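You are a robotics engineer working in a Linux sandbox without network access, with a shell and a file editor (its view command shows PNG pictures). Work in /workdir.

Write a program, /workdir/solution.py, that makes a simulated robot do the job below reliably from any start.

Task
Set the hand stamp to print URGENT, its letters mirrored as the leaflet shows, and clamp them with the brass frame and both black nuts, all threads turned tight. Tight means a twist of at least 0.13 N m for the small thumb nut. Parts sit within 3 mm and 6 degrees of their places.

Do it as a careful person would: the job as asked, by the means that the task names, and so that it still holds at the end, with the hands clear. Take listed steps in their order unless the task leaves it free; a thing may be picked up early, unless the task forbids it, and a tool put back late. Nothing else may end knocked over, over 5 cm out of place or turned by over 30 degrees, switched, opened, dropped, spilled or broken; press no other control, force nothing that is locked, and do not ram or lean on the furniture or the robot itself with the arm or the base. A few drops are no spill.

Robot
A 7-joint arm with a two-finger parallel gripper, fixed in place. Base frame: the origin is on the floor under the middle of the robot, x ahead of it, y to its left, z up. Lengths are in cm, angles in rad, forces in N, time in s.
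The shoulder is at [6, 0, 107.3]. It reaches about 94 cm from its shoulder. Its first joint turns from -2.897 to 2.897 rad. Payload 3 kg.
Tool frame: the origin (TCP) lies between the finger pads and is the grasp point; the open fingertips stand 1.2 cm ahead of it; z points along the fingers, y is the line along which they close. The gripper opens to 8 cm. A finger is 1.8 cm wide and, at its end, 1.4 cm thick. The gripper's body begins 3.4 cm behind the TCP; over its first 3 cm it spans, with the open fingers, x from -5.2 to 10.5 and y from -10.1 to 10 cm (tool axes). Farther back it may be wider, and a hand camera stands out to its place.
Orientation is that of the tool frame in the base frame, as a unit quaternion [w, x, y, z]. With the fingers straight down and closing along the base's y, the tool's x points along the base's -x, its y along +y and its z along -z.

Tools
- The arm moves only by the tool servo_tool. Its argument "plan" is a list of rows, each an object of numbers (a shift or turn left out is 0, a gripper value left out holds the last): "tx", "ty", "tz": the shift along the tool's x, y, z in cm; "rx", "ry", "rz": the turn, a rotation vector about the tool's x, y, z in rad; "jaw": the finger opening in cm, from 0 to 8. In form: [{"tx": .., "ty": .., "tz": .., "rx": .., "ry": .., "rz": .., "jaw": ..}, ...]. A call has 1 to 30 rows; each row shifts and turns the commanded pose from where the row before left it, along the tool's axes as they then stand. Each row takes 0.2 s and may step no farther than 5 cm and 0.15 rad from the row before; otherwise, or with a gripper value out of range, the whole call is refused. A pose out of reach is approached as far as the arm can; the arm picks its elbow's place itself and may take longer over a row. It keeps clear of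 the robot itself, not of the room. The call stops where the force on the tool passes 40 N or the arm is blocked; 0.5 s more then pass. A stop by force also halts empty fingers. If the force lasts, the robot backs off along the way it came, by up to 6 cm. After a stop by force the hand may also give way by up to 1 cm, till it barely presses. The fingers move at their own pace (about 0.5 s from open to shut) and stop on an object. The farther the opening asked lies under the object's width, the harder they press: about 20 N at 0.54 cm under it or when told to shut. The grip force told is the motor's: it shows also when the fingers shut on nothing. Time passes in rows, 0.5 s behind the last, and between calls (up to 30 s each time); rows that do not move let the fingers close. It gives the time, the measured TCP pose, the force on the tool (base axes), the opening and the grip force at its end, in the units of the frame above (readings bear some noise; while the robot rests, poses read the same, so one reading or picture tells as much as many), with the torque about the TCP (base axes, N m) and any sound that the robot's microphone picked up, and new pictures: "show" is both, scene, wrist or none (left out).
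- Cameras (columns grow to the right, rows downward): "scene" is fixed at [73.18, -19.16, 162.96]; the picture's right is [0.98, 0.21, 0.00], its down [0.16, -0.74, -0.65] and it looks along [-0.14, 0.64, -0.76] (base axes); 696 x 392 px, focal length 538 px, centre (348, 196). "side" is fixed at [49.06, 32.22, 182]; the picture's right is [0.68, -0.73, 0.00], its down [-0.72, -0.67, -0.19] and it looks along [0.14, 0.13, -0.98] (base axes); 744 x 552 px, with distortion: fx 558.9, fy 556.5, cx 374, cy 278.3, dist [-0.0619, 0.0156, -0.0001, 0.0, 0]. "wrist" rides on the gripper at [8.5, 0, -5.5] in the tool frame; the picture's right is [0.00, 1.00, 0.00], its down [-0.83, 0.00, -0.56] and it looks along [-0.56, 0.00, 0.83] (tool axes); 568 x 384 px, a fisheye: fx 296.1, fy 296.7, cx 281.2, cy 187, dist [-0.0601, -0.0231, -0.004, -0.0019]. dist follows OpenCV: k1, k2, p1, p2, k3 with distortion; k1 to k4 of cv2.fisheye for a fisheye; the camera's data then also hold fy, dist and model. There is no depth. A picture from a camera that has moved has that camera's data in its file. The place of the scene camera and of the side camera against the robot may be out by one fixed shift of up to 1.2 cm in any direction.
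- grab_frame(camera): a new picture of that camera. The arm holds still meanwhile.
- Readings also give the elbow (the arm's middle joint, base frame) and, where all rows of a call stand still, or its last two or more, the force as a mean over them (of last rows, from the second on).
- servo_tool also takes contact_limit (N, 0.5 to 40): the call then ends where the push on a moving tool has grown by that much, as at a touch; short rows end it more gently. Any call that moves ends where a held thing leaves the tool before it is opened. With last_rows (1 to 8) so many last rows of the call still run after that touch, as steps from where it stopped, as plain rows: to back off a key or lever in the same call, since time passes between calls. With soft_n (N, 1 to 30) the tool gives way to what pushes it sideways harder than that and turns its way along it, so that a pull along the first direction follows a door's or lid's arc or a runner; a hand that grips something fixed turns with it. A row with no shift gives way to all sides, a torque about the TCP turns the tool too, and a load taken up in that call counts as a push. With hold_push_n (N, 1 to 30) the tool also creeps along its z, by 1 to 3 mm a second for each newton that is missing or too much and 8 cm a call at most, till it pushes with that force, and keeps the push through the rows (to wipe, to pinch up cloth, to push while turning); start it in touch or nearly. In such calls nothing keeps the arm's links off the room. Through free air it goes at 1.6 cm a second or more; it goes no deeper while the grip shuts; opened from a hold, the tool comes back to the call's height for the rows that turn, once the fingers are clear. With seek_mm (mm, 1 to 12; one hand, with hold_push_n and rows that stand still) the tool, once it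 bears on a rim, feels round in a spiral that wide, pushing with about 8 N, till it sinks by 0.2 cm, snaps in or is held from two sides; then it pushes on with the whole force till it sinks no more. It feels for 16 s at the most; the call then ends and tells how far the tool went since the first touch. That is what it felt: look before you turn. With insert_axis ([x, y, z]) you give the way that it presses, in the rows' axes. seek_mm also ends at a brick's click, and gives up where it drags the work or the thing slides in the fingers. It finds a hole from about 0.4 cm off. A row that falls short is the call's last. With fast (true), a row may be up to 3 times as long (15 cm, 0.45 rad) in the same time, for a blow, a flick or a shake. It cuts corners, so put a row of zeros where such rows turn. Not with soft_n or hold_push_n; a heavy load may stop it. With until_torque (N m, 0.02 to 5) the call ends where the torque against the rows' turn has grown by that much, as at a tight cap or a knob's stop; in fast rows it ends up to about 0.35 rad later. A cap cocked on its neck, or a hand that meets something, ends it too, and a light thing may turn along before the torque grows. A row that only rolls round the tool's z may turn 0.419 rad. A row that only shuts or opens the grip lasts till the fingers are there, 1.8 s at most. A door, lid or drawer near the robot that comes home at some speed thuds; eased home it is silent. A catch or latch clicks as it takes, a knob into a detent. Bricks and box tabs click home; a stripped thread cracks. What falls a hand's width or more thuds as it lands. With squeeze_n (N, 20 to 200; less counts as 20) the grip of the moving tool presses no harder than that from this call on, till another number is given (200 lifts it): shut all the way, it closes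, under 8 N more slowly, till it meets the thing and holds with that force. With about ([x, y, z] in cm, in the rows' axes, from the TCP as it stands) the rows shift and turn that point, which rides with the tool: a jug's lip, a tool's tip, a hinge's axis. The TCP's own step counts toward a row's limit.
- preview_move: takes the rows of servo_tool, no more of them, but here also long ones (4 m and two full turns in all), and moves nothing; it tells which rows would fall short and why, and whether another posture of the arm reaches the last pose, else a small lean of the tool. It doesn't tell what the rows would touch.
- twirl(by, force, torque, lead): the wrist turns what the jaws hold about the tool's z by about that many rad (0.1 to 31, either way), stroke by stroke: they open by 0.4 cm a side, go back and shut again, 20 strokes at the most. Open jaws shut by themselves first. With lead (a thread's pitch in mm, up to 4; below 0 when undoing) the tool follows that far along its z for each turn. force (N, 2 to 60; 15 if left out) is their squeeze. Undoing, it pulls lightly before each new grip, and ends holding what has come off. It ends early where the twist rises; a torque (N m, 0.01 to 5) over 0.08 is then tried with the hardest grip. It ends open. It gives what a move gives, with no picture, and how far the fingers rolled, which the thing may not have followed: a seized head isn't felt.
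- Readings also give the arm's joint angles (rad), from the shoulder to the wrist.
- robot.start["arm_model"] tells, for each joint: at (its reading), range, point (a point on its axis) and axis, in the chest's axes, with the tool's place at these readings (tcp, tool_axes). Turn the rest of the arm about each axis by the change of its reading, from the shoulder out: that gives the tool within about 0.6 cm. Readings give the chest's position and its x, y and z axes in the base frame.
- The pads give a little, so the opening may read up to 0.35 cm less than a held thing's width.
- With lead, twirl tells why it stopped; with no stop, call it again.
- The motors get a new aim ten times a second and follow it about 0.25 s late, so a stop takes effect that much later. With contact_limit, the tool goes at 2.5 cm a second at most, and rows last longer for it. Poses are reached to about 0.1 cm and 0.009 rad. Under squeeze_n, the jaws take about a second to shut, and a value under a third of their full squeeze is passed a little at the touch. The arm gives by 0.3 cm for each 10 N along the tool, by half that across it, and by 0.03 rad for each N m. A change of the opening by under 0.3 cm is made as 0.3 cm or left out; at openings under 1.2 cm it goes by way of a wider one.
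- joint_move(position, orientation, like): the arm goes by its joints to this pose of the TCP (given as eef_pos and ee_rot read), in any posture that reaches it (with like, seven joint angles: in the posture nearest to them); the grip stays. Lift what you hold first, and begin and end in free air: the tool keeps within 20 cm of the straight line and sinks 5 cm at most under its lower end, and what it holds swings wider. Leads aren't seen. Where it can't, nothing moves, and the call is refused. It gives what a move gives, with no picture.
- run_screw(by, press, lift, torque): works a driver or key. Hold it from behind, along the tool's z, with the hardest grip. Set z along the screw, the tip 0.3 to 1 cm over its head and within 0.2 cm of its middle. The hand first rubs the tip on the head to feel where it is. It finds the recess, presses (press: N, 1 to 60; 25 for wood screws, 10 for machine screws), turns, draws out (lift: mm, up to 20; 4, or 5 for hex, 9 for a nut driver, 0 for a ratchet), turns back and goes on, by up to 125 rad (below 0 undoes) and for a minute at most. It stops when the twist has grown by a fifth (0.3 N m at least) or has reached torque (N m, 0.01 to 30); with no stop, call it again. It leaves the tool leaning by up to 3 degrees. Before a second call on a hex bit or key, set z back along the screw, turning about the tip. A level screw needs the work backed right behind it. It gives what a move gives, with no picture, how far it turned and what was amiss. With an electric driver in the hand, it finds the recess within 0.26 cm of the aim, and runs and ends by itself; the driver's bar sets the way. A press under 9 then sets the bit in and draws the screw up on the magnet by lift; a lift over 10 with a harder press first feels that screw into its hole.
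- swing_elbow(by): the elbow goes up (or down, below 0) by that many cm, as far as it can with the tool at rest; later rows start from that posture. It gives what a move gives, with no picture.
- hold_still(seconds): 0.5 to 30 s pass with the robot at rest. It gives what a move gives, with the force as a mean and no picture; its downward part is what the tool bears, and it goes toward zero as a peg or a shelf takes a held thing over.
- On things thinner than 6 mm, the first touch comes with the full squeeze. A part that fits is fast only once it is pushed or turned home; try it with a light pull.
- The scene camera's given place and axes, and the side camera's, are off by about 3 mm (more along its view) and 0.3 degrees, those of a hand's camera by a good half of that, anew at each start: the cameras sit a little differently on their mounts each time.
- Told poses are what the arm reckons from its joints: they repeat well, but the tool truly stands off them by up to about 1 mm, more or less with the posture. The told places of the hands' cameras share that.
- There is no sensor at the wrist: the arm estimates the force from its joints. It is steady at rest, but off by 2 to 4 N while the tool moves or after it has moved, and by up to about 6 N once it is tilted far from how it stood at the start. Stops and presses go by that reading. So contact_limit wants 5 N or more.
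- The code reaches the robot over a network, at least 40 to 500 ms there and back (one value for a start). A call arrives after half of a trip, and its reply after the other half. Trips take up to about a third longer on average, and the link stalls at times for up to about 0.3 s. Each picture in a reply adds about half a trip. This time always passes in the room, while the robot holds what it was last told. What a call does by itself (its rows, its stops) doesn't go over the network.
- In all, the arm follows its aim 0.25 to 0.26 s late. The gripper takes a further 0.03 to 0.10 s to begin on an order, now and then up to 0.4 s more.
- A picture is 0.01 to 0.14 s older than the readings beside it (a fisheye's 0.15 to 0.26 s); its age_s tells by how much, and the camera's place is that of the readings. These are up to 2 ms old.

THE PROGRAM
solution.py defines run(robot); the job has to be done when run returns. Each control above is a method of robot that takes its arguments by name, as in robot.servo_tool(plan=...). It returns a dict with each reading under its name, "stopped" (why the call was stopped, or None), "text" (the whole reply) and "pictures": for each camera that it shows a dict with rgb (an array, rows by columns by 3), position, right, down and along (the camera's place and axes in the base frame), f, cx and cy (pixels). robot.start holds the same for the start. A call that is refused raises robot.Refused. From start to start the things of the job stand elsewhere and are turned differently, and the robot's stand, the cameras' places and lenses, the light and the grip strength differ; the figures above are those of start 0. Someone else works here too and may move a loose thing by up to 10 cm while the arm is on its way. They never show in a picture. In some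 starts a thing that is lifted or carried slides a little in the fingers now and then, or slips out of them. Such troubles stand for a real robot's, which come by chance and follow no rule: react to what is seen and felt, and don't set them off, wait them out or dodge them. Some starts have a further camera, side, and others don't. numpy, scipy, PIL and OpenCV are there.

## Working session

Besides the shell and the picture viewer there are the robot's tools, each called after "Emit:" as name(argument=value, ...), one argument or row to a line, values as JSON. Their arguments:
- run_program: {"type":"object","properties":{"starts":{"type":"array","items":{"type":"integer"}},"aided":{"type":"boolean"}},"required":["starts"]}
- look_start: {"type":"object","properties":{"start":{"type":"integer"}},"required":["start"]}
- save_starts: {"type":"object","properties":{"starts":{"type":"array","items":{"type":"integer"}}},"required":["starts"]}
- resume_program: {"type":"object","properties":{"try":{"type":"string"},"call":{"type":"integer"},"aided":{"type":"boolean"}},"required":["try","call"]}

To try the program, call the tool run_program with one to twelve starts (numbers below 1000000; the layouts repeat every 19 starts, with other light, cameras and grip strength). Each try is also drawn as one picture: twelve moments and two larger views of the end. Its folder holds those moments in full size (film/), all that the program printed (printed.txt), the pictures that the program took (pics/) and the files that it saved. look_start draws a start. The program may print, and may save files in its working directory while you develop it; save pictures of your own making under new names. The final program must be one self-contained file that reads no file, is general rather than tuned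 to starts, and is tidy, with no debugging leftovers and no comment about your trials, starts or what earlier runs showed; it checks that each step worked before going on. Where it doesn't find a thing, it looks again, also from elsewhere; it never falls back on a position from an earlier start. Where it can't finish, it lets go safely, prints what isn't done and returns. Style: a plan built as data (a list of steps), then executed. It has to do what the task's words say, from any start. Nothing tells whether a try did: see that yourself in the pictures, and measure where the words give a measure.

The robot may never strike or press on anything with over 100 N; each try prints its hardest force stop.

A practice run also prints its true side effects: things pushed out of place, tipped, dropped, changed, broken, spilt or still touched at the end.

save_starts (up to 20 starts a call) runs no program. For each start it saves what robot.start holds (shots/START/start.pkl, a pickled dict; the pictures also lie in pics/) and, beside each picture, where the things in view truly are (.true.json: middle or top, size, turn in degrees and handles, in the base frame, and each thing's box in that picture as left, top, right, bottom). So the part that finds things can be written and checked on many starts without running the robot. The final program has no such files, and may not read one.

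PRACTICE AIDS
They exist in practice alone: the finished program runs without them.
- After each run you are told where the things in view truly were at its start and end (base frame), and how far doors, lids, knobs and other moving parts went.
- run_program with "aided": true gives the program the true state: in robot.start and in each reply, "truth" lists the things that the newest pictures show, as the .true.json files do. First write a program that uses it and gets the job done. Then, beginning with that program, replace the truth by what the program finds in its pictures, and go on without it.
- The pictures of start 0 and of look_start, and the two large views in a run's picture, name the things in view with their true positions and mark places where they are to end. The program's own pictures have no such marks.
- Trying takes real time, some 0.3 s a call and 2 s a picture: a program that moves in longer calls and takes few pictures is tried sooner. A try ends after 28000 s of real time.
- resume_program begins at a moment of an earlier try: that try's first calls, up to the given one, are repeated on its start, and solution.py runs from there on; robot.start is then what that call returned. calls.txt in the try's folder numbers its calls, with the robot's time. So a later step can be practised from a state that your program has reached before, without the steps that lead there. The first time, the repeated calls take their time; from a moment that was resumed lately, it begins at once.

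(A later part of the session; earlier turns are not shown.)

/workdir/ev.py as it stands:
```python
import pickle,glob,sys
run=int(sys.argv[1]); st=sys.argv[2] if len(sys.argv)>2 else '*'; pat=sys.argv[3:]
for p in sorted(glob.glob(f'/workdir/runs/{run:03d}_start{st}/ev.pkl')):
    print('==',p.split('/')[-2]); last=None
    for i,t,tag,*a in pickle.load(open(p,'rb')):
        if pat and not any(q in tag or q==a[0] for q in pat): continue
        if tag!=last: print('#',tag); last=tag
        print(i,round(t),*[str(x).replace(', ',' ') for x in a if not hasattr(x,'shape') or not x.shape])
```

```bash
cd /workdir && ls && wc -l src/*.py && cat b.sh && cat xi.py xj.py
```

```text
b.sh
base.py
bn.py
cam.py
chk.py
cut10.py
cut11.py
dev.py
ed.py
edge.py
ev.py
ex1.py
ex2.py
ex3.py
ex4.py
ex5.py
ex6.py
ex7.py
fal.py
glyphs.pkl
hs.py
inhand.py
lay.py
lst.py
m1.py
m2.py
m3.py
m4.py
m5.py
m6.py
m7.py
m8.py
mkfresh.py
mkres.py
mont.py
nt.py
pic.py
pics
q1.py
q2.py
q3.py
q4.py
q5.py
q6.py
replay.py
res.py
runs
sd.py
sd2.py
shots
show.py
solution.py
src
src_bak1
src_bak2
src_bak3
src_old
start0
t.py
tail.py
v
x1.py
x10.py
x11.py
x2.py
x3.py
x4.py
x5.py
x6.py
x7.py
x8.py
x9.py
xa.py
xb.py
xc.py
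xd.py
xe.py
xf.py
xg.py
xh.py
xi.py
xj.py
xl.py
  122 src/10_geom.py
  199 src/20_view.py
   22 src/25_calib.py
  123 src/30_arm.py
  206 src/35_parts.py
  159 src/40_find.py
  186 src/50_bench.py
  303 src/60_hand.py
  313 src/70_job.py
   49 src/90_run.py
   74 src/dbg.py
 1756 total
cat src/[0-9]*.py src/dbg.py "$@" tail.py > solution.py; python3 -c "import solution"

ATTEMPTS = 9
_hover = Job.hover
def _drop_hover(self, P, home):
    if not DROPS.get(self.part.kind.name): return _hover(self, P, home)
    f = DROPS[self.part.kind.name].pop(0)
    goal = self.on_holder(P) @ inv(self.held)
    if f <= 1:
        way = self.way_to(goal)
        path = [T for A, B in zip([self.arm.aim, *way], way) for T in between(A, B, 2.5)]
        self.arm.follow(path[:max(1, int(f * len(path)))] + [self.arm.gap + 0.5])
    else:
        _hover(self, P, home)
        end = self.on_holder(raised(home, P[2, 3] - home[2, 3])) @ inv(self.held)
        self.arm.move(join(split(goal) + (split(end) - split(goal)) * (f - 1)))
        self.arm.follow([self.arm.gap + 0.5])
    _ev('DROP', f, _six(self.bench.local(self.arm.pose @ self.held)))
    self.arm.follow([self.arm.aim] * 3, show='both')
    _ev('TRUTH', [(th['name'], put(inv(self.bench.holder), th['centre']).round(1).tolist(), th['yaw'], th.get('tilt')) for th in self.arm.reply.get('truth', []) if 'centre' in th and ('brass' in th['name'] if self.part.kind is FRAME else f'letter {self.part.kind.name.lower()}' in th['name'] or self.part.kind is NUT and 'nut' in th['name'])])
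    raise Trouble('dropped on purpose')
Job.hover = _drop_hover
DROPS=dict(T=[0.99,0.96,0.93,0.98])
```

Emit:
resume_program(
  try="049_start60",
  call=127,
  aided=true,
)

```text
start 60: the program ran to its end; ended at 907 s after 365 calls; force stops 5, the hardest at 42 N; side effects: stamp t on the floor; picture: runs/054_start60/film.png
truly, at the start (base frame, cm): letter u block middle [41.9, 26.9, 75.2], turned -97.0 degrees; letter r block middle [48.6, 46.9, 75.2], turned -99.0 degrees; letter g block middle [80.9, 29.7, 75.2], turned 158.0 degrees; letter e block middle [54.9, 33.2, 75.2], turned 152.0 degrees; letter n block middle [51.1, 52.4, 75.2], turned 58.0 degrees; letter t block middle [31.9, 36.2, 75.2], turned 139.0 degrees; brass frame middle [64.2, 19.1, 75.6], turned -74.0 degrees; small thumb nut middle [45.9, 34.1, 74.5], turned 104.0 degrees; small thumb nut middle [56.6, 13.8, 74.5], turned 113.0 degrees; letter f block middle [40.9, 34.8, 75.2], turned -39.0 degrees; letter c block middle [50.3, 36.0, 75.2], turned -49.0 degrees; stamp holder middle [65.8, 39.6, 79.5], turned -45.0 degrees; red tape gun middle [33.6, 59.6, 76.9], turned 55.0 degrees
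truly, at the end (base frame, cm): letter u block middle [68.9, 36.5, 82.6], turned -45.0 degrees; letter r block middle [67.7, 37.7, 82.6], turned -45.0 degrees; letter g block middle [66.4, 38.9, 82.6], turned -45.0 degrees; letter e block middle [65.2, 40.2, 82.6], turned -45.0 degrees; letter n block middle [63.8, 41.6, 82.6], turned 135.0 degrees; letter t block middle [29.1, 10.6, 1.6], turned -46.0 degrees; brass frame middle [64.2, 19.1, 75.6], turned -74.0 degrees; small thumb nut middle [45.9, 34.1, 74.5], turned 104.0 degrees; small thumb nut middle [56.6, 13.8, 74.5], turned 113.0 degrees; red tape gun middle [33.7, 59.9, 76.9], turned 56.0 degrees; white carton right top flap middle [22.6, 80.6, 74.4], turned to -0.0 degrees (shut 90.0, open 0.0); white carton right wall middle [16.6, 74.6, 74.4], turned to 2.0 degrees (shut 90.0, open 0.0); white carton back top flap middle [20.4, 83.4, 75.1], turned to 0.0 degrees (shut 90.0, open 0.0); white carton back wall middle [14.1, 77.1, 75.1], turned to 178.0 degrees (shut 90.0, open 0.0); white carton right bottom flap middle [10.6, 68.6, 74.4], turned to -0.0 degrees (shut 90.0, open 0.0); letter f block middle [40.9, 34.8, 75.2], turned -39.0 degrees
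truly, parts that move: white carton right top flap turns from 90 (shut) to 0 (open) degrees: -0 at the start, -0 to -0 on the way, -0 at the end; white carton right bottom flap turns from 90 (shut) to 0 (open) degrees: -0 at the start, -0 to -0 on the way, -0 at the end; white carton right wall turns from 90 (shut) to 0 (open) degrees: 2 at the start, 2 to 2 on the way, 2 at the end; white carton back top flap turns from 90 (shut) to 0 (open) degrees: 0 at the start, 0 to 0 on the way, 0 at the end; white carton back wall turns from 90 (shut) to 0 (open) degrees: 178 at the start, 178 to 178 on the way, 178 at the end; white carton back bottom flap turns from 90 (shut) to 0 (open) degrees: 0 at the start, 0 to 0 on the way, 0 at the end
set the letter T: dropped on purpose
set the letter T: stopped in row 1: the force on the tool changed by as much as was asked; the commanded pose now lies on the row's line, as far along as the tool got
set the letter T: the T is not to be seen
set the letter T: the T is not to be seen
set the letter T: stopped in row 1: the force on the tool passed its limit at 42 N (the readings are from after the stop); the commanded pose is now the measured one
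set the letter T: stopped in row 4: the force on the tool passed its limit at 40 N (the readings are from after the stop); the commanded pose is now the measured one
set the letter T: stopped in row 4: the force on the tool passed its limit at 40 N (the readings are from after the stop); the commanded pose is now the measured one
set the letter T: stopped in row 4: the force on the tool passed its limit at 40 N (the readings are from after the stop); the commanded pose is now the measured one
set the letter T: stopped in row 4: the force on the tool passed its limit at 40 N (the readings are from after the stop); the commanded pose is now the measured one
Not done: set the letter T
t 906.5 calls 250 cpu 100
```

```bash
cd /workdir && python3 ev.py 054 60 | grep -v " match " | cut -c1-260 | head -70; cat src/60_hand.py
```

```text
== 054_start60
# set the letter T
1 254 take T grip x-0.1 yaw-180 lean-0 skew0 [-21.51 -26.35 -8.2 -0.0 -0.0 -175.99]
2 255 take [0.07 -0.02 0.0 0.0 0.0 -0.09] 1.0
5 261 fit_held [-0.0 0.01 0.01 -0.03 -0.8 -0.01] 0.76
8 273 DROP 0.99 [-5.03 -2.34 2.29 -0.04 0.1 0.11]
9 274 TRUTH [('letter t block' [-5.4 -46.4 -80.6] -46.0 102)]
9 274 TROUBLE dropped on purpose
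13 281 search T [-5.2 -2.3 0.0]
15 285 find_leaning [-0.04 -0.05 0.06 -2.17 0.2 -8.67] 0.49
15 285 find_leaning [-0.01 0.09 0.01 1.32 -1.51 6.07] 0.43
15 285 find_leaning [-0.07 0.06 0.02 1.4 2.07 -5.08] 0.17
15 285 find_leaning [0.06 0.13 0.21 2.36 -1.67 1.83] 0.3
15 285 find_leaning [0.11 0.02 -0.1 -1.48 0.06 3.38] 0.52
15 285 find_leaning [-0.08 -0.07 -0.01 -4.15 1.91 -15.28] 0.56
15 285 find_leaning [-0.03 -0.14 -0.01 -4.03 0.15 -8.54] 0.49
15 285 find_leaning [-0.13 0.18 0.08 4.98 2.74 -10.22] 0.47
15 285 find_leaning [-0.06 -0.19 -0.06 -5.37 -0.91 6.45] 0.45
15 285 find_leaning [-0.06 -0.33 -0.19 -6.9 4.02 18.17] 0.23
18 297 take T on its back grip x0.7 yaw0 lean45 skew0 [-34.73 0.68 -8.2 -0.0 -0.0 -105.0]
20 300 stop stopped in row 1: the force on the tool changed by as much as was aske [41.17 64.48 80.0] [-0.3 2.7 2.5] -0.13
20 300 TROUBLE stopped in row 1: the force on the tool changed by as much as was asked; the com
21 302 search T [-34.9 0.3 -8.2]
29 318 search T [-26.0 -8.0 -8.2]
37 336 search T [-20.0 4.0 -8.2]
41 346 search T [-15.0 -6.0 -8.2]
49 366 search T [-28.0 -22.0 -8.2]
55 382 search T [-14.0 -21.0 -8.2]
57 386 search T [0.0 0.0 0.0]
59 391 find_leaning [-0.03 -0.07 0.04 -3.76 -0.29 -13.49] 0.49
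59 391 find_leaning [0.01 -0.07 0.05 -3.94 -1.43 -13.49] 0.49
59 391 find_leaning [-0.08 -0.03 -0.12 2.92 1.13 0.12] 0.44
59 391 find_leaning [0.02 -0.2 -0.26 -4.0 0.04 -7.11] 0.43
59 391 find_leaning [-0.17 -0.11 -0.02 -2.69 -0.38 0.77] 0.43
59 391 find_leaning [-0.02 -0.25 -0.09 -5.05 0.29 0.3] 0.38
59 391 find_leaning [-0.01 -0.11 0.11 -4.32 0.21 -12.54] 0.47
59 391 find_leaning [-0.03 -0.09 0.08 -4.12 0.74 -12.5] 0.45
59 391 find_leaning [-0.02 -0.14 0.02 -2.46 0.41 -0.57] 0.47
59 391 find_leaning [-0.07 -0.04 -0.1 2.72 1.1 1.5] 0.37
59 391 find_leaning [-0.03 -0.11 -0.12 1.46 0.21 1.66] 0.38
59 391 find_leaning [-0.03 0.04 -0.09 -1.59 0.07 -1.33] 0.45
65 412 search T [0.0 6.0 -8.2]
67 416 find_leaning [-0.07 -0.2 -0.02 -6.57 -0.09 -14.16] 0.48
67 416 find_leaning [0.12 0.67 0.01 15.66 -3.18 -12.97] 0.5
67 416 find_leaning [0.04 -0.37 0.08 -12.32 -0.41 11.48] 0.31
67 416 find_leaning [0.27 -0.34 -0.1 -11.73 -9.45 8.96] 0.4
67 416 find_leaning [0.02 -0.46 -0.49 -8.59 7.69 -8.68] 0.48
67 416 find_leaning [0.43 -0.2 -0.05 -8.12 -18.71 14.35] 0.0
69 423 search T [0.0 -13.0 -8.2]
75 441 search T [0.0 -25.0 -8.2]
77 446 search T [15.0 -6.0 -8.2]
79 451 find_leaning [0.05 -0.12 -0.1 -6.79 -1.97 -4.32] 0.5
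79 451 find_leaning [-0.39 0.1 -0.16 -6.23 4.86 3.37] 0.56
79 451 find_leaning [0.07 -0.07 -0.11 -2.27 -6.23 -13.79] 0.55
79 451 find_leaning [0.04 -0.08 -0.12 -2.61 -5.99 -12.98] 0.54
79 451 find_leaning [0.11 0.18 -0.18 6.1 -10.86 13.13] 0.64
79 451 find_leaning [0.16 0.17 -0.4 -10.18 -5.18 -4.64] 0.52
79 451 find_leaning [0.24 0.14 -0.14 4.77 -10.0 -14.24] 0.51
83 460 search T [14.0 -21.0 -8.2]
87 469 search T [20.0 4.0 -8.2]
91 480 search T [26.0 -14.0 -8.2]
95 492 TROUBLE the T is not to be seen
96 495 search T [0.0 -13.0 -8.2]
98 499 find_leaning [0.65 0.53 0.67 14.54 2.24 -6.4] 0.4
98 499 find_leaning [0.73 0.52 0.64 14.68 -0.03 -8.69] 0.46
98 499 find_leaning [-0.3 0.22 0.05 3.15 6.85 6.14] 0.37
98 499 find_leaning [-0.17 -0.16 -0.01 -0.73 4.65 -3.25] 0.44
98 499 find_leaning [-0.36 0.09 0.2 -0.02 5.74 0.38] 0.45
98 499 find_leaning [0.09 -0.09 0.0 -1.85 -0.76 3.86] 0.61
100 507 search T [0.0 -25.0 -8.2]


# ---------------------------------------------------------------- looking, taking and carrying

HOVER = 3.2
# Places to look at, in the holder's frame: first in front of it, then farther out.
NEAR_PLACES = ((-15, -6), (-14, -21), (14, -21), (15, -6))
FAR_PLACES = ((0, -13), (0, -25), (-28, -22), (-26, -8), (-20, 4), (0, 6), (20, 4), (26, -14))


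class Worker:
    """Finds parts on the bench, takes them and carries them."""

    def __init__(self, robot):
        self.robot = robot
        self.arm = Arm(robot)
        self.mount = None
        self.bench = None
        self.part = None        # what the hand holds,
        self.grip = None        # in which grip,
        self.held = None        # its pose in the tool frame,
        self.looked = None      # and the pose that its picture gave when it was taken
        self.spoilt = []        # tool poses at which taking a part went wrong

    def look(self):
        picture, T = self.arm.picture(), self.arm.pose
        return View(picture, T @ self.mount, [box.moved(T) for box in fingers(self.arm.gap) + HAND[:1]])

    def way_to(self, goal, jaw=None, then=()):
        """A clear way to a tool pose that the arm can follow, or None."""
        cargo = self.part.kind.boxes(self.held) if self.part else []
        ways = self.bench.ways(self.arm.aim, goal, max(self.arm.gap, jaw or 0), cargo)
        return next((way for way in itertools.islice(ways, 7) if self.arm.reaches(*way, *then)), None)

    def move(self, *poses, **options):
        """Moves through poses; anything that stops the arm is trouble."""
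        if not self.arm.move(*poses, **options):
            raise Trouble(self.arm.reply['stopped'] or 'a pose was out of reach')

    def travel(self, goal, jaw=None, then=()):
        way = self.way_to(goal, jaw, then)
        if way is None:
            raise Trouble('there is no clear way')
        self.move(*way, jaw=jaw, step=2.5 if self.part else 4)

    def look_at(self, point, distance=21, leans=(20, 0, 35), yaws=(90, 0, 180, 270, 45, 135, 225)):
        """A view of a point from the handiest pose that can be reached, or None."""
        poses = []
        for lean, yaw in itertools.product(leans, yaws):
            T = at(yaw=yaw_of(self.bench.holder) + yaw * DEG) @ pose(turn=(0, lean * DEG, 0)) @ DOWN
            T[:3, 3] = point - put(T @ MOUNT, distance * np.array([0, -0.25, 0.97]))
            poses.append((leans.index(lean) + 0.4 * abs(twist_of(T) - twist_of(self.arm.aim)), T))
        for _, T in sorted(poses, key=lambda entry: entry[0]):
            roomy = self.bench.allows(T, 8, margin=1) and self.bench.clearance(T, 8, self.bench.clutter) > 0.5
            if stretch(T) > 33 and roomy and (way := self.way_to(T, 8)):
                self.move(*way, jaw=8)
                return self.look()
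        return None

    def survey(self, point, distance=21):
        """Looks at a point and notes what lies on the table about it; returns the view, or None."""
        if view := self.look_at(point, distance):
            self.bench.chart(view)
            self.bench.scan(view)
        return view

    def search(self, kind, point):
        """Looks about a point for a part, be it upright, fallen over or astray on the holder."""
        bench, view = self.bench, self.survey(point, 26 if kind is FRAME else 21)
        if view and not bench.loose(kind):
            bench.scan_holder(view, kind)
        for spot in bench.strangers(view, kind)[:3] if view and kind is not FRAME else ():
            if not bench.loose(kind) and (close := self.look_at(spot, 15)):
                bench.scan(close, with_frame=False)
                if not bench.loose(kind):
                    bench.scan_fallen(close, kind, spot)

    def locate(self, kind):
        """A loose part of a kind, looked for all over the bench if none is known."""
        bench = self.bench
        places = [bench.on_table(*place)[:3, 3] for place in FAR_PLACES + NEAR_PLACES] + [bench.holder[:3, 3]]
        while not bench.loose(kind):
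            if not places:
                raise Trouble(f'the {kind.name} is not to be seen')
            if (lead := bench.leads.get(kind)) is not None:
                self.search(kind, lead)
                places.sort(key=lambda point: np.linalg.norm((point - lead)[:2]))
                del bench.leads[kind]
            if not bench.loose(kind):
                self.search(kind, places.pop(0))
        return min(bench.loose(kind), key=lambda part: apart(part.pose, self.arm.pose))

    def lose(self, part):
        """Notes that a part is no longer known to lie anywhere; returns the point below the hand as a lead."""
        x, y, _ = self.bench.local(self.arm.pose)[:3, 3]
        lead = np.r_[self.arm.pose[:2, 3], TABLE + HOLDER_HEIGHT * (abs(x) < 11 and abs(y) < 3.5)]
        self.bench.leads[part.kind.upright or part.kind] = lead
        self.bench.forget(part)
        self.part = None
        return lead

    def tool_for(self, P, grip):
        """The tool pose for a grip on a part at P, with the fingertips kept off the table."""
        T = grip.turned(P) @ grip.tool
        tips = put(T, [(x, y, TIP) for x, y in rectangle(0.9, grip.width / 2 + 1.4)])
        return raised(T, max(0, TABLE + 0.1 - tips[:, 2].min()))

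    def holds_for(self, kind, P, grips, skip=()):
        """The grips that the hand has room for on a part at P, each with the pose to take the part in."""
        for grip in sorted(grips, key=lambda grip: grip.cost):
            for turn in kind.turns:
                T = self.tool_for(P @ at(yaw=turn), grip)
                if within_reach(raised(T, HOVER)) and self.bench.allows(T, grip.opening, skip):
                    yield grip, P @ at(yaw=turn), T

    def best_holds(self, part, grips, home=None):
        def cost(hold):
            grip, _, T = hold
            turning = abs(twist_of(T) - twist_of(self.arm.aim if home is None else home @ grip.tool))
            failures = sum(apart(T, S) < 0.6 and np.linalg.norm(turn_of(inv(S) @ T)) < 0.15 for S in self.spoilt)
            return grip.cost + self.bench.overhang(T) + 0.15 * turning + 2 * failures

        return sorted(self.holds_for(part.kind, part.pose, grips, [part]), key=cost)

    def approach(self, grip, T):
        """Goes to hover over a grip, if the arm can get there and down to it."""
        way = self.way_to(raised(T, HOVER), grip.opening, then=[T])
        if way:
            self.move(*way, jaw=grip.opening)
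        return bool(way)

    def take(self, part, grip, P):
        """From the hover, looks again and grips the part; false if it no longer lies there."""
        kind, view, seen = part.kind, self.look(), P
        self.bench.scan(view, with_frame=False)
        if kind.outlines:
            seen, share = fit(kind.outlines, P, [self.bench.past_stand(view)], kind.spread, (10, 6, 3, 2, 2))
            if share < kind.least_share or apart(seen, P) > 0.8:
                if apart(part.pose, P) < 0.8:
                    self.lose(part)
                return False
        if part.kind is not kind:
            return False
        part.pose = seen
        T = self.tool_for(seen, grip)
        if not self.bench.allows(T, grip.opening, [part], margin=0.1):
            return False
        self.lose(part)
        self.spoilt.append(T)
        self.move(T, contact_limit=12)
        self.arm.jaws(0)
        if not -0.5 < self.arm.gap - grip.width < (1.5 if any(grip.skew) or kind.upright else 0.3):
            raise Trouble(f'the grip on the {kind.name} closed to {self.arm.gap} cm')
        self.part, self.grip = part, grip
        self.held = inv(self.arm.pose) @ grip.turned(seen)
        self.held[1, 3] = inv(grip.tool)[1, 3]
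        self.looked = self.fit_held(self.look(), self.held) if not any(grip.skew) else None
        self.move(raised(self.arm.aim, 2), step=0.7)
        self.spoilt.pop()
        return True

    def fit_held(self, view, guess):
        """The held part's pose in the tool frame as a picture shows it, or None."""
        kind = self.part.kind
        along = (0.05, 0.03, 0.3, 0.005, 0.04, 0.005)
        spread = along if abs(guess[1, 1]) > 0.7 else np.array(along)[[1, 0, 2, 4, 3, 5]]
        T, share = fit(kind.outlines, self.arm.pose @ guess, [view], spread, (14, 8, 4, 2, 2))
        return inv(self.arm.pose) @ T if share > 0.8 * kind.least_share else None

    def check_held(self, view):
        """Takes up how the part has slid in the fingers since it was taken."""
        if self.arm.gap < self.grip.width - 0.6:
            raise Trouble(f'the {self.part.kind.name} left the hand')
        now = self.fit_held(view, self.held if self.looked is None else self.looked)
        if now is not None and self.part.kind is FRAME:
            self.held = self.looked = now
        elif now is not None and self.looked is not None:
            self.held, self.looked = now @ inv(self.looked) @ self.held, now

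    def place(self, P, **options):
        """Brings the held part closely to a pose."""
        return self.arm.settle(P @ inv(self.held), **options)

    def lower(self, by, step=0.12):
        """Lowers the hand gently, until it touches at the latest."""
        return self.arm.move(raised(self.arm.aim, -by), step=step, contact_limit=8)

    def release(self, lift=2.6):
        """Opens the fingers a little and lifts the hand off; returns the part."""
        part, self.part = self.part, None
        part.pose = self.arm.pose @ self.held
        self.arm.jaws(self.arm.gap + 0.9)
        self.move(raised(self.arm.aim, lift), step=0.9)
        return part

    def free_poses(self, kind, near, skip=()):
        """Poses at which a part can be set on the table, the nearest to a point first."""
        places = [self.bench.on_table(x, y) for x in range(-18, 19, 3) for y in range(-25, -10, 2)]
        middle = self.bench.on_table(0, -16)
        for place in sorted(places, key=lambda T: np.linalg.norm(T[:3, 3] - near) + 0.5 * apart(T, middle)):
            for yaw in np.arange(0, 360, 30) * DEG:
                if self.bench.is_free(kind, place @ at(yaw=yaw), skip):
                    yield place @ at(yaw=yaw)

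    def set_down(self, P):
        """Sets the held part on the table at a pose; returns the part."""
        self.travel(raised(P, HOVER) @ inv(self.held))
        self.check_held(self.look())
        self.move(raised(P, 0.7) @ inv(self.held))
        self.lower(0.65)
        part = self.release()
        part.pose, self.bench.heading = P, yaw_of(P)
        self.bench.parts.append(part)
        return part

    def put_away(self, tipped=0.0):
        """Sets the held part down at the nearest free place, tipped back by an angle; returns the part."""
        kind, turn = self.part.kind, pose(turn=(0, -tipped, 0))
        turn = raised(turn, -put(turn, kind.skin)[:, 2].min())
        places = (P @ turn for P in self.free_poses(kind, self.arm.pose[:3, 3]))
        places = (P for P in places if self.is_easy(P @ inv(self.held))
                  and self.bench.allows(P @ inv(self.held), self.grip.opening) and not self.bench.overhang(P @ inv(self.held)))
        for P in sorted(itertools.islice(places, 12), key=lambda P: abs(twist_of(P @ inv(self.held)) - twist_of(self.arm.aim))):
            if self.way_to(raised(P, HOVER) @ inv(self.held), then=[P @ inv(self.held)]):
                return self.set_down(P)
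        raise Trouble(f'there is no free place for the {kind.name}')

    def stand_up(self):
        """Tips the fallen part in the hand so far that it drops onto its foot when it is let go."""
        self.lose(self.put_away(TIPPING))

    def shift(self, part, grips):
        """Moves a part to a free place where one of the grips can take it."""
        kind, bench, skip = part.kind, self.bench, [part]
        good = (Q for Q in self.free_poses(kind, part.pose[:3, 3], skip)
                if any(not bench.overhang(T) and self.is_easy(T) for *_, T in self.holds_for(kind, Q, grips, skip)))
        holds = self.best_holds(part, kind.rough_grips)
        for count in (16, 100):
            places = list(itertools.islice(good, count))
            for grip, P, T in holds:
                tools = [Q @ grip.tool for Q in places]
                tools = [S for S in tools if self.is_easy(S) and bench.allows(S, grip.opening, skip)]
                if tools and self.approach(grip, T):
                    if self.take(part, grip, P):
                        self.set_down(min(tools, key=lambda S: abs(twist_of(S) - twist_of(T))) @ inv(grip.tool))
                    return
        raise Trouble(f'the hand has no room at the {kind.name}')

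    def is_easy(self, T):
        """Whether a tool pose is well inside the arm's reach, turned either way."""
        return 36 < stretch(T) < 68 and all(within_reach(at(*T[:3, 3], yaw) @ at(*-T[:3, 3]) @ T) for yaw in (-0.3, 0.3))

    def fetch(self, kind, home):
        """Takes a part in a grip with which it can be fitted at its home."""
        grips = [grip for grip in kind.grips
                 if all(self.bench.allows(raised(home, z) @ grip.tool, grip.opening, self.bench.fitted(), 0.1)
                        for z in (0.3 if grip.across else 1.0, HOVER))]
        if not grips:
            raise Trouble(f'the place of the {kind.name} is out of reach')
        for _ in range(8):
            part = self.locate(kind)
            wanted = part.tipping_grips or grips
            holds = self.best_holds(part, wanted, home if wanted is grips else None)
            hold = next((hold for hold in holds[:8] if self.approach(hold[0], hold[2])), None)
            if hold is None:
                self.shift(part, wanted)
            elif self.take(part, *hold[:2]):
                if wanted is not grips:
                    self.stand_up()
                elif kind.name in LETTERS and part.pose[2, 3] > TABLE + HOLDER_HEIGHT / 2:
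                    self.lose(self.put_away())      # it may have leaned there; the table sets it straight
                else:
                    return
        raise Trouble(f'the {kind.name} could not be taken')

    def unwind(self):
        """Brings back the first posture, high over the table, if the wrist has swung over and cramps the reach."""
        joints, start = self.arm.reply['joint angles'], self.robot.start
        if abs(joints[4]) < 1.6 or joints[5] > 0.2:
            return
        point = raised(self.bench.on_table(0, -22), 22)[:3, 3]
        outward = np.cross([0, 0, -1], at(yaw=bearing(point))[:3, 0])
        goals = (pose(point, outward * lean * DEG) @ pose(turn=turn_of(self.arm.aim)) for lean in (0, 15, 30))
        if way := next(filter(None, map(self.way_to, goals)), None):
            self.arm.move(*way)
        if self.arm.pose[2, 3] > TABLE + 18:
            reply = self.robot.joint_move(position=point.tolist(), orientation=start['ee_rot'], like=start['joint angles'])
            self.arm.note(reply)
            self.arm.aim = self.arm.pose

    def let_go(self):
        """After trouble: empties the hand without dropping anything and lifts it clear."""
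        if self.part:
            self.arm.jaws(0)
        elif self.arm.reply['grasp_force'] > 5:
            self.arm.jaws(self.arm.gap + 0.6)
        lead = self.lose(self.part) if self.part and self.arm.gap < 1 else None
        self.arm.move(raised(self.arm.aim, np.clip(TABLE + 18 - self.arm.aim[2, 3], 0, HOVER)), step=0.8)
        self.unwind()
        if self.part:
            self.put_away()
        elif lead is not None:
            self.survey(lead)
```

View /workdir/runs/054_start60/film.png

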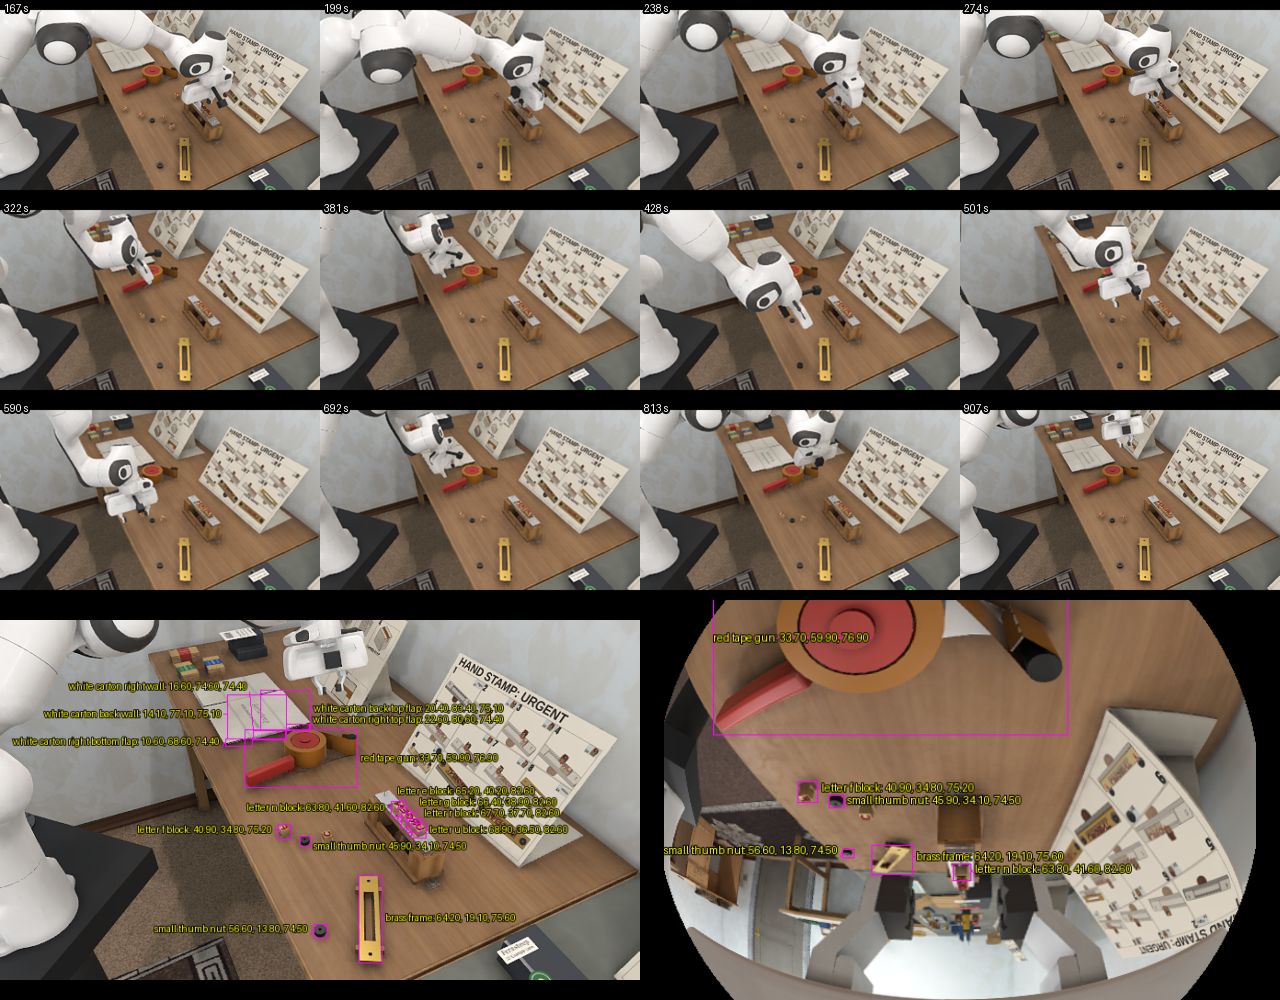

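```bash
cd /workdir && python3 ev.py 054 60 | grep -v " match \|find_leaning" | cut -c1-260 | tail -32; cat src/50_bench.py; cat src/30_arm.py
```

```text
146 629 search T [0.0 0.0 0.0]
154 653 TROUBLE the T is not to be seen
155 655 search T [0.0 -13.0 -8.2]
161 671 search T [0.0 -25.0 -8.2]
163 676 search T [-28.0 -22.0 -8.2]
169 693 search T [-26.0 -8.0 -8.2]
177 712 search T [-20.0 4.0 -8.2]
181 721 search T [0.0 6.0 -8.2]
185 733 search T [20.0 4.0 -8.2]
187 740 search T [26.0 -14.0 -8.2]
191 752 search T [-15.0 -6.0 -8.2]
199 773 search T [-14.0 -21.0 -8.2]
201 777 shift T
202 781 take T grip x-0.0 yaw-90 lean20 skew[0.0 0.0 -15.0] [-6.71 -2.12 -0.04 -14.72 -12.83 -79.0]
203 782 take [0.15 -0.03 -0.0 0.0 0.0 -9.76] 0.23
203 782 search T [-6.9 -1.4 0.0]
207 793 shift T on its back
209 804 take T on its back grip x-0.0 yaw-90 lean40 skew[0.0 0.0 15.0] [-35.07 0.7 -8.2 0.0 0.0 93.0]
211 807 stop stopped in row 1: the force on the tool passed its limit at 42 N (the  [42.05 65.17 80.81] [1.1 1.0 3.5] -0.05
211 807 TROUBLE stopped in row 1: the force on the tool passed its limit at 42 N (the readings a
212 809 search T [-34.8 1.2 -8.2]
221 835 search T [-26.0 -8.0 -8.2]
229 855 search T [-20.0 4.0 -8.2]
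233 865 search T [-15.0 -6.0 -8.2]
241 890 stop stopped in row 4: the force on the tool passed its limit at 40 N (the  [40.65 65.75 80.89] [-0.1 0.0 4.2] -0.04
241 890 TROUBLE stopped in row 4: the force on the tool passed its limit at 40 N (the readings a
243 894 stop stopped in row 4: the force on the tool passed its limit at 40 N (the  [40.73 65.85 80.87] [1.1 0.2 1.4] -0.05
243 894 TROUBLE stopped in row 4: the force on the tool passed its limit at 40 N (the readings a
245 898 stop stopped in row 4: the force on the tool passed its limit at 40 N (the  [40.55 65.82 80.86] [0.9 -0.2 4.7] -0.14
245 898 TROUBLE stopped in row 4: the force on the tool passed its limit at 40 N (the readings a
247 903 stop stopped in row 4: the force on the tool passed its limit at 40 N (the  [40.81 65.85 80.89] [1.1 0.3 2.4] -0.03
247 903 TROUBLE stopped in row 4: the force on the tool passed its limit at 40 N (the readings a
# ---------------------------------------------------------------- the bench

CELL = 0.4
HAND_SKIN = np.vstack([box.skin(3) for box in HAND + STALK])
STAND_SKIN = np.vstack([box.skin(0.5) for box in STAND])


def leaflet_box(foot, width=LEAFLET_WIDTH):
    """The leaflet with the room behind it, from the middle of its foot."""
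    return Box((-width / 2, width / 2), (0, 10), (-5, LEAFLET_HEIGHT), foot @ pose(turn=(-LEAFLET_LEAN, 0, 0)))


class Bench:
    """What the pictures have shown of the table and the things on it."""

    def __init__(self, holder):
        self.holder = holder
        self.parts = []
        self.map_frame = holder @ at(0, -6, -HOLDER_HEIGHT)
        self.cells = grid(self.map_frame, 46, 32, CELL)
        self.wood, self.paper = np.zeros((2, *self.cells.shape[:2]))
        self.leaflet = leaflet_box(holder @ at(0, 4, -HOLDER_HEIGHT), 70)
        self.clutter = np.zeros((0, 3))
        self.leads = {}         # where a part of a kind was glimpsed or last held
        self.heading = 0.0      # of the part that was last set down

    def local(self, T):
        return inv(self.holder) @ T

    def on_table(self, x, y):
        return self.holder @ at(x, y, -HOLDER_HEIGHT)

    def boxes(self, parts):
        return [box for part in parts for box in part.kind.boxes(part.pose)]

    def loose(self, kind):
        return [part for part in self.parts if not part.fitted and kind in (part.kind, part.kind.upright)]

    def fitted(self):
        return [part for part in self.parts if part.fitted]

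    def forget(self, part):
        self.parts = [other for other in self.parts if other is not part]

    def past_stand(self, view):
        return view.behind([box.moved(self.holder) for box in STAND] + self.boxes(self.fitted()))

    def chart(self, view):
        """Adds what a view shows of bare wood, clutter and the leaflet."""
        view = self.past_stand(view)
        seen = view.sees(self.cells) & (np.linalg.norm(self.cells - view.place, axis=-1) < 2.2 * (view.place[2] - TABLE))
        x, y, _ = np.moveaxis(put(inv(self.holder), self.cells), 2, 0)
        front = seen & (np.abs(x) < 24) & (np.abs(y + 14) < 14)
        if front.sum() < 500:
            return
        wood, red = (ndimage.uniform_filter(view.sample(tone, view.project(self.cells)), 2) for tone in ('wood', 'red'))
        wood, red = wood - np.median(wood[front]), red - np.median(red[front])
        self.wood += seen & (np.abs(wood) < 14) & (np.abs(red) < 9)
        self.paper += seen & (wood < -22)
        unknown = ndimage.binary_opening(self.wood == 0, np.ones((6, 6))) & (np.abs(x) > 15) & (y > -29) & (y < 4)
        self.clutter = self.cells[::2, ::2][unknown[::2, ::2]] + (0, 0, 6.5)
        self.place_leaflet((np.abs(x) < 22) & (y > 2))

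    def place_leaflet(self, allowed):
        """Looks for the line where the leaflet's paper meets the wood."""
        evidence = (self.paper - self.wood) / np.maximum(self.paper + self.wood, 1)
        best = 0.35
        for yaw in np.arange(-30, 31, 1.5) * DEG:
            x, y, _ = np.moveaxis(grid(at(yaw=-yaw), 24, 14, CELL), 2, 0)
            strip = (np.abs(x) < LEAFLET_WIDTH / 2 + 2) & (np.abs(y) < 1.6)
            paper = strip & (np.abs(x) < LEAFLET_WIDTH / 2) & (y > 0)
            score = allowed * cv2.filter2D(evidence, -1, (2.0 * paper - strip) / strip.sum(), borderType=cv2.BORDER_CONSTANT)
            if score.max() > best:
                best = score.max()
                self.leaflet = leaflet_box(at(*self.cells.reshape(-1, 3)[score.argmax()], yaw_of(self.map_frame) + yaw))

    def scan(self, view, with_frame=True):
        """Notes the loose parts that a view shows on the table."""
        view = self.past_stand(view).behind([self.leaflet])
        for kind, T in [*find_letters(view), *find_nuts(view), *(find_frame(view) if with_frame else ())]:
            distance = np.linalg.norm(view.place - T[:3, 3])
            known = [part for part in self.loose(kind) if kind is not NUT or apart(part.pose, T) < 1.5]
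            if not is_whole(view, kind, T):
                self.leads[kind] = T[:3, 3]
            elif not known:
                self.parts.append(Part(kind, T, seen_from=distance))
                if kind is FRAME and T[2, 3] > TABLE + 0.6 * REST_HEIGHT and not self.loose(FRAME_REST):
                    self.parts.append(Part(FRAME_REST, level(T, TABLE)))
            elif distance < known[0].seen_from or apart(known[0].pose, T) > 0.8:
                known[0].kind, known[0].pose, known[0].seen_from = kind, T, distance

    def scan_holder(self, view, kind):
        """Notes a part of a kind that lies astray on the holder."""
        for floor in (self.holder, raised(self.holder, 1.4)):
            found = (find_frame(view, floor[2, 3]) if kind is FRAME else
                     find_nuts(view, floor[2, 3], (1, 1, 1, 0, 0, 0)) if kind is NUT else
                     find_leaning(view, kind, floor))
            for _, T in found:
                over_holder = (np.abs(self.local(T)[:3, 3]) < (10, 2.6, 2.5)).all()
                known = any(apart(T, part.pose) < 1 for part in self.parts if kind is not FRAME)
                if over_holder and not known and is_whole(view, kind, T):
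                    if kind is NUT:
                        T = level(T, min(self.holder[2, 3] + np.array(NUT_LEVELS), key=lambda z: abs(z - T[2, 3])))
                    self.parts.append(Part(kind, T))
                    return

    def past_all(self, view, skip=()):
        """A view without the places that the known things cover."""
        boxes = self.boxes(part for part in self.parts if part not in skip and part.kind is not FRAME_REST)
        return self.past_stand(view).behind([self.leaflet] + [box.grown(0.15) for box in boxes])

    def strangers(self, view, kind):
        """Points of the table where an unknown thing lies that looks somewhat like a fallen part of a kind."""
        view, points = self.past_all(view), self.cells + (0, 0, 1.1)
        near = np.linalg.norm(points - view.place, axis=-1) < 1.7 * (view.place[2] - TABLE)
        near &= ndimage.binary_closing(self.wood > 0, np.ones((10, 10)))
        like = np.zeros(near.shape)
        like[near] = likeness(view, kind, points[near])
        blobs = [blob for blob in patches(ndimage.uniform_filter(like, 3) > 0.6, 3) if len(blob) < 90]
        matches = [match_fallen(view, fallen_kinds(kind), self.cells[blob[:, 1], blob[:, 0]].mean(0), STENCIL_YAWS[::3])
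                   for blob in sorted(blobs, key=len, reverse=True)[:12]]
        return [T[:3, 3] for score, _, T in sorted(matches, key=lambda match: -match[0]) if score > 0.5]

    def scan_fallen(self, view, kind, point):
        """Notes a part of a kind that has fallen over at a point; a nut's top is taken to face as it was set down."""
        yaws = self.heading + STENCIL_YAWS[:30] - np.pi / 2 if kind is NUT else STENCIL_YAWS
        score, lying, T = match_fallen(self.past_all(view), fallen_kinds(kind), point, yaws)
        if score > (0.85 if kind is NUT else 0.68):
            self.parts.append(Part(lying, T, seen_from=np.inf))

    def obstacles(self, skip=()):
        return np.vstack([put(self.holder, STAND_SKIN)]
                         + [put(part.pose, part.kind.skin) for part in self.parts if part not in skip])

    def clearance(self, T, gap, points, cargo=()):
        """How far the hand at a pose, with what it carries, stays from the points, the leaflet and the table."""
        skin = put(T, HAND_SKIN)
        least = min(self.leaflet.distance(skin).min() - 0.7, skin[:, 2].min() - TABLE - 0.3)
        points = (points - T[:3, 3]) @ T[:3, :3]
        for box in HAND + STALK + fingers(gap) + list(cargo):
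            near = points[(np.abs(points - box.T[:3, 3]) < np.abs(box.T[:3, :3]) @ box.half + 1.5).all(1)]
            least = min(least, box.distance(near).min(initial=1.5))
        return least

    def allows(self, T, gap, skip=(), margin=0.25):
        return within_reach(T) and self.clearance(T, gap, self.obstacles(skip)) > margin

    def overhang(self, T):
        """A price for the hand's reaching over clutter of unknown height."""
        points = put(inv(T), self.clutter)
        return min(3.0, 0.15 * sum((box.distance(points) < 0.7).sum() for box in HAND + STALK))

    def is_free(self, kind, T, skip):
        """Whether a part at this pose would stand on bare wood, with room round it."""
        x, y, _ = put(inv(self.map_frame) @ T, kind.skin[::7]).T
        bare = ndimage.distance_transform_edt(self.wood > 0) * CELL
        room = ndimage.map_coordinates(bare, [y / CELL + len(bare) // 2, x / CELL + bare.shape[1] // 2], order=0)
        others = self.obstacles(skip)
        return room.min() > 1.5 and min(box.distance(others).min() for box in kind.boxes(T)) > 2.5

    def ways(self, A, B, gap, cargo):
        """Clear ways from one tool pose to another, the lowest first."""
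        points = np.vstack([self.obstacles(), self.clutter])

        def forward(T, depth):
            """The pose drawn in front of the holder."""
            return self.holder @ at(y=min(0, -depth - self.local(T)[1, 3])) @ self.local(T)

        def clear(P, Q):
            upright = np.allclose(P[:2], Q[:2], atol=1e-6) and np.allclose(P[:3, :3], Q[:3, :3], atol=1e-6)
            return upright or all(stretch(T) < 71 and self.clearance(T, gap, points, cargo) > 0.3
                                  for T in between(P, Q, 1.5, 0.15))

        for height, depth in itertools.product((6, 8, 11, 15, 20, 26), (-20, 9, 17, 25)):
            ends = [raised(T, max(0, TABLE + height - T[2, 3])) for T in (A, B)]
            inner = [forward(T, depth) for T in ends]
            if cargo and depth > 0:
                inner[1:] = [raised(inner[1], TABLE + height - inner[1][2, 3]), inner[1]]
            elif cargo and abs(ends[1][2, 3] - ends[0][2, 3]) > 3:
                continue
            way = [A]
            for T in (ends[0], *inner, ends[1], B):
                if not np.allclose(T, way[-1], atol=0.02):
                    way.append(T)
            if all(clear(P, Q) for P, Q in zip(way, way[1:])):
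                yield way[1:] or [B]


# ---------------------------------------------------------------- the arm

SHOULDER = np.array([6.0, 0.0, 107.3])


def bearing(point):
    return np.arctan2(point[1] - SHOULDER[1], point[0] - SHOULDER[0])


def stretch(T):
    """How far from the shoulder the wrist has to be for a tool pose."""
    flange = put(T, (0, 0, -20.7)) - SHOULDER
    along = flange @ T[:3, 2]
    return np.hypot(along, np.sqrt(flange @ flange - along ** 2) - 8.8)


def split(T):
    """A tool pose as place, twist and lean; the twist is counted as the last joint can take it."""
    R = (T @ DOWN)[:3, :3]
    axis = np.cross([0, 0, 1], R[2])
    lean = -axis / (np.linalg.norm(axis) + 1e-12) * np.arccos(np.clip(R[2, 2], -1, 1))
    twist = yaw_of(T @ DOWN @ pose(turn=-lean))
    middle = bearing(T[:3, 3]) + 45 * DEG
    return np.r_[T[:3, 3], middle + wrap(twist - middle), lean[:2]]


def join(v):
    return at(*v[:4]) @ pose(turn=(v[4], v[5], 0)) @ DOWN


def twist_of(T):
    return split(T)[3]


def within_reach(T):
    return stretch(T) < 70.6 and abs(twist_of(T) - bearing(T[:3, 3]) - 45 * DEG) < 157 * DEG


def between(A, B, step=4.0, turn=0.13):
    """Tool poses from A (left out) to B, a row apart."""
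    a, b = split(A), split(B)
    n = max(np.linalg.norm((b - a)[:3]) / step, np.linalg.norm((b - a)[3:]) * 1.1 / turn)
    return [join(a + (b - a) * s) for s in np.linspace(0, 1, int(n) + 2)[1:]]


def rows_through(start, steps):
    """The rows for a list of tool poses and finger openings, and the pose at their end."""
    rows = []
    for step in steps:
        if np.isscalar(step):
            rows.append({'jaw': float(step)})
        else:
            D = inv(start) @ step
            values = np.r_[D[:3, 3], turn_of(D)].round(6).tolist()
            rows.append(dict(zip(('tx', 'ty', 'tz', 'rx', 'ry', 'rz'), values)))
            start = step
    return rows, start


class Arm:
    """Moves the tool to poses in the base frame and keeps the newest readings."""

    def __init__(self, robot):
        self.robot = robot
        self.note(robot.start)
        self.aim = self.pose

    def note(self, reply):
        self.reply = reply
        self.pose = pose(reply['eef_pos'], Rotation.from_quat(np.roll(reply['ee_rot'], -1)).as_rotvec())
        self.gap = reply['finger_gap']
        return reply

    def follow(self, steps, jaw=None, **options):
        """Runs through tool poses and finger openings; tells whether it got to the end."""
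        for first in range(0, len(steps), 30):
            rows, end = rows_through(self.aim, steps[first:first + 30])
            if jaw is not None:
                rows[0]['jaw'], jaw = float(jaw), None
            reply = self.note(self.robot.servo_tool(plan=rows, **options))
            if reply['stopped'] or 'out of reach' in reply['text']:
                self.aim = self.pose
                return False
            self.aim = end
        return True

    def move(self, *poses, step=4.0, **options):
        """Goes through the poses in straight lines, pausing at each."""
        path = []
        for A, B in zip((self.aim, *poses), poses):
            path += between(A, B, step) + [B]
        return self.follow(path, **options)

    def settle(self, T, **options):
        """Goes to a pose and corrects the aim until the tool reads it closely."""
        arrived = self.move(T, **options)
        for _ in range(3):
            miss = inv(self.pose) @ T
            off = np.linalg.norm(miss[:3, 3])
            if not arrived or off > 0.35 or (off < 0.04 and np.linalg.norm(turn_of(miss)) < 0.005):
                break
            arrived = self.move(self.aim @ miss, **options)
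        return arrived

    def take_up_drift(self):
        """Relative rows add up small errors: draws the reckoned aim toward the measured pose."""
        self.aim = join((split(self.aim) + split(self.pose)) / 2)

    def jaws(self, opening):
        self.follow([opening, self.aim, self.aim])

    def picture(self):
        self.follow([self.aim], show='wrist')
        self.take_up_drift()
        return self.reply['pictures']['wrist']

    def reaches(self, *poses):
        path = []
        for A, B in zip((self.aim, *poses), poses):
            path += between(A, B, 25, 0.9)
        return 'fall short' not in self.robot.preview_move(plan=rows_through(self.aim, path)[0])['text']
```

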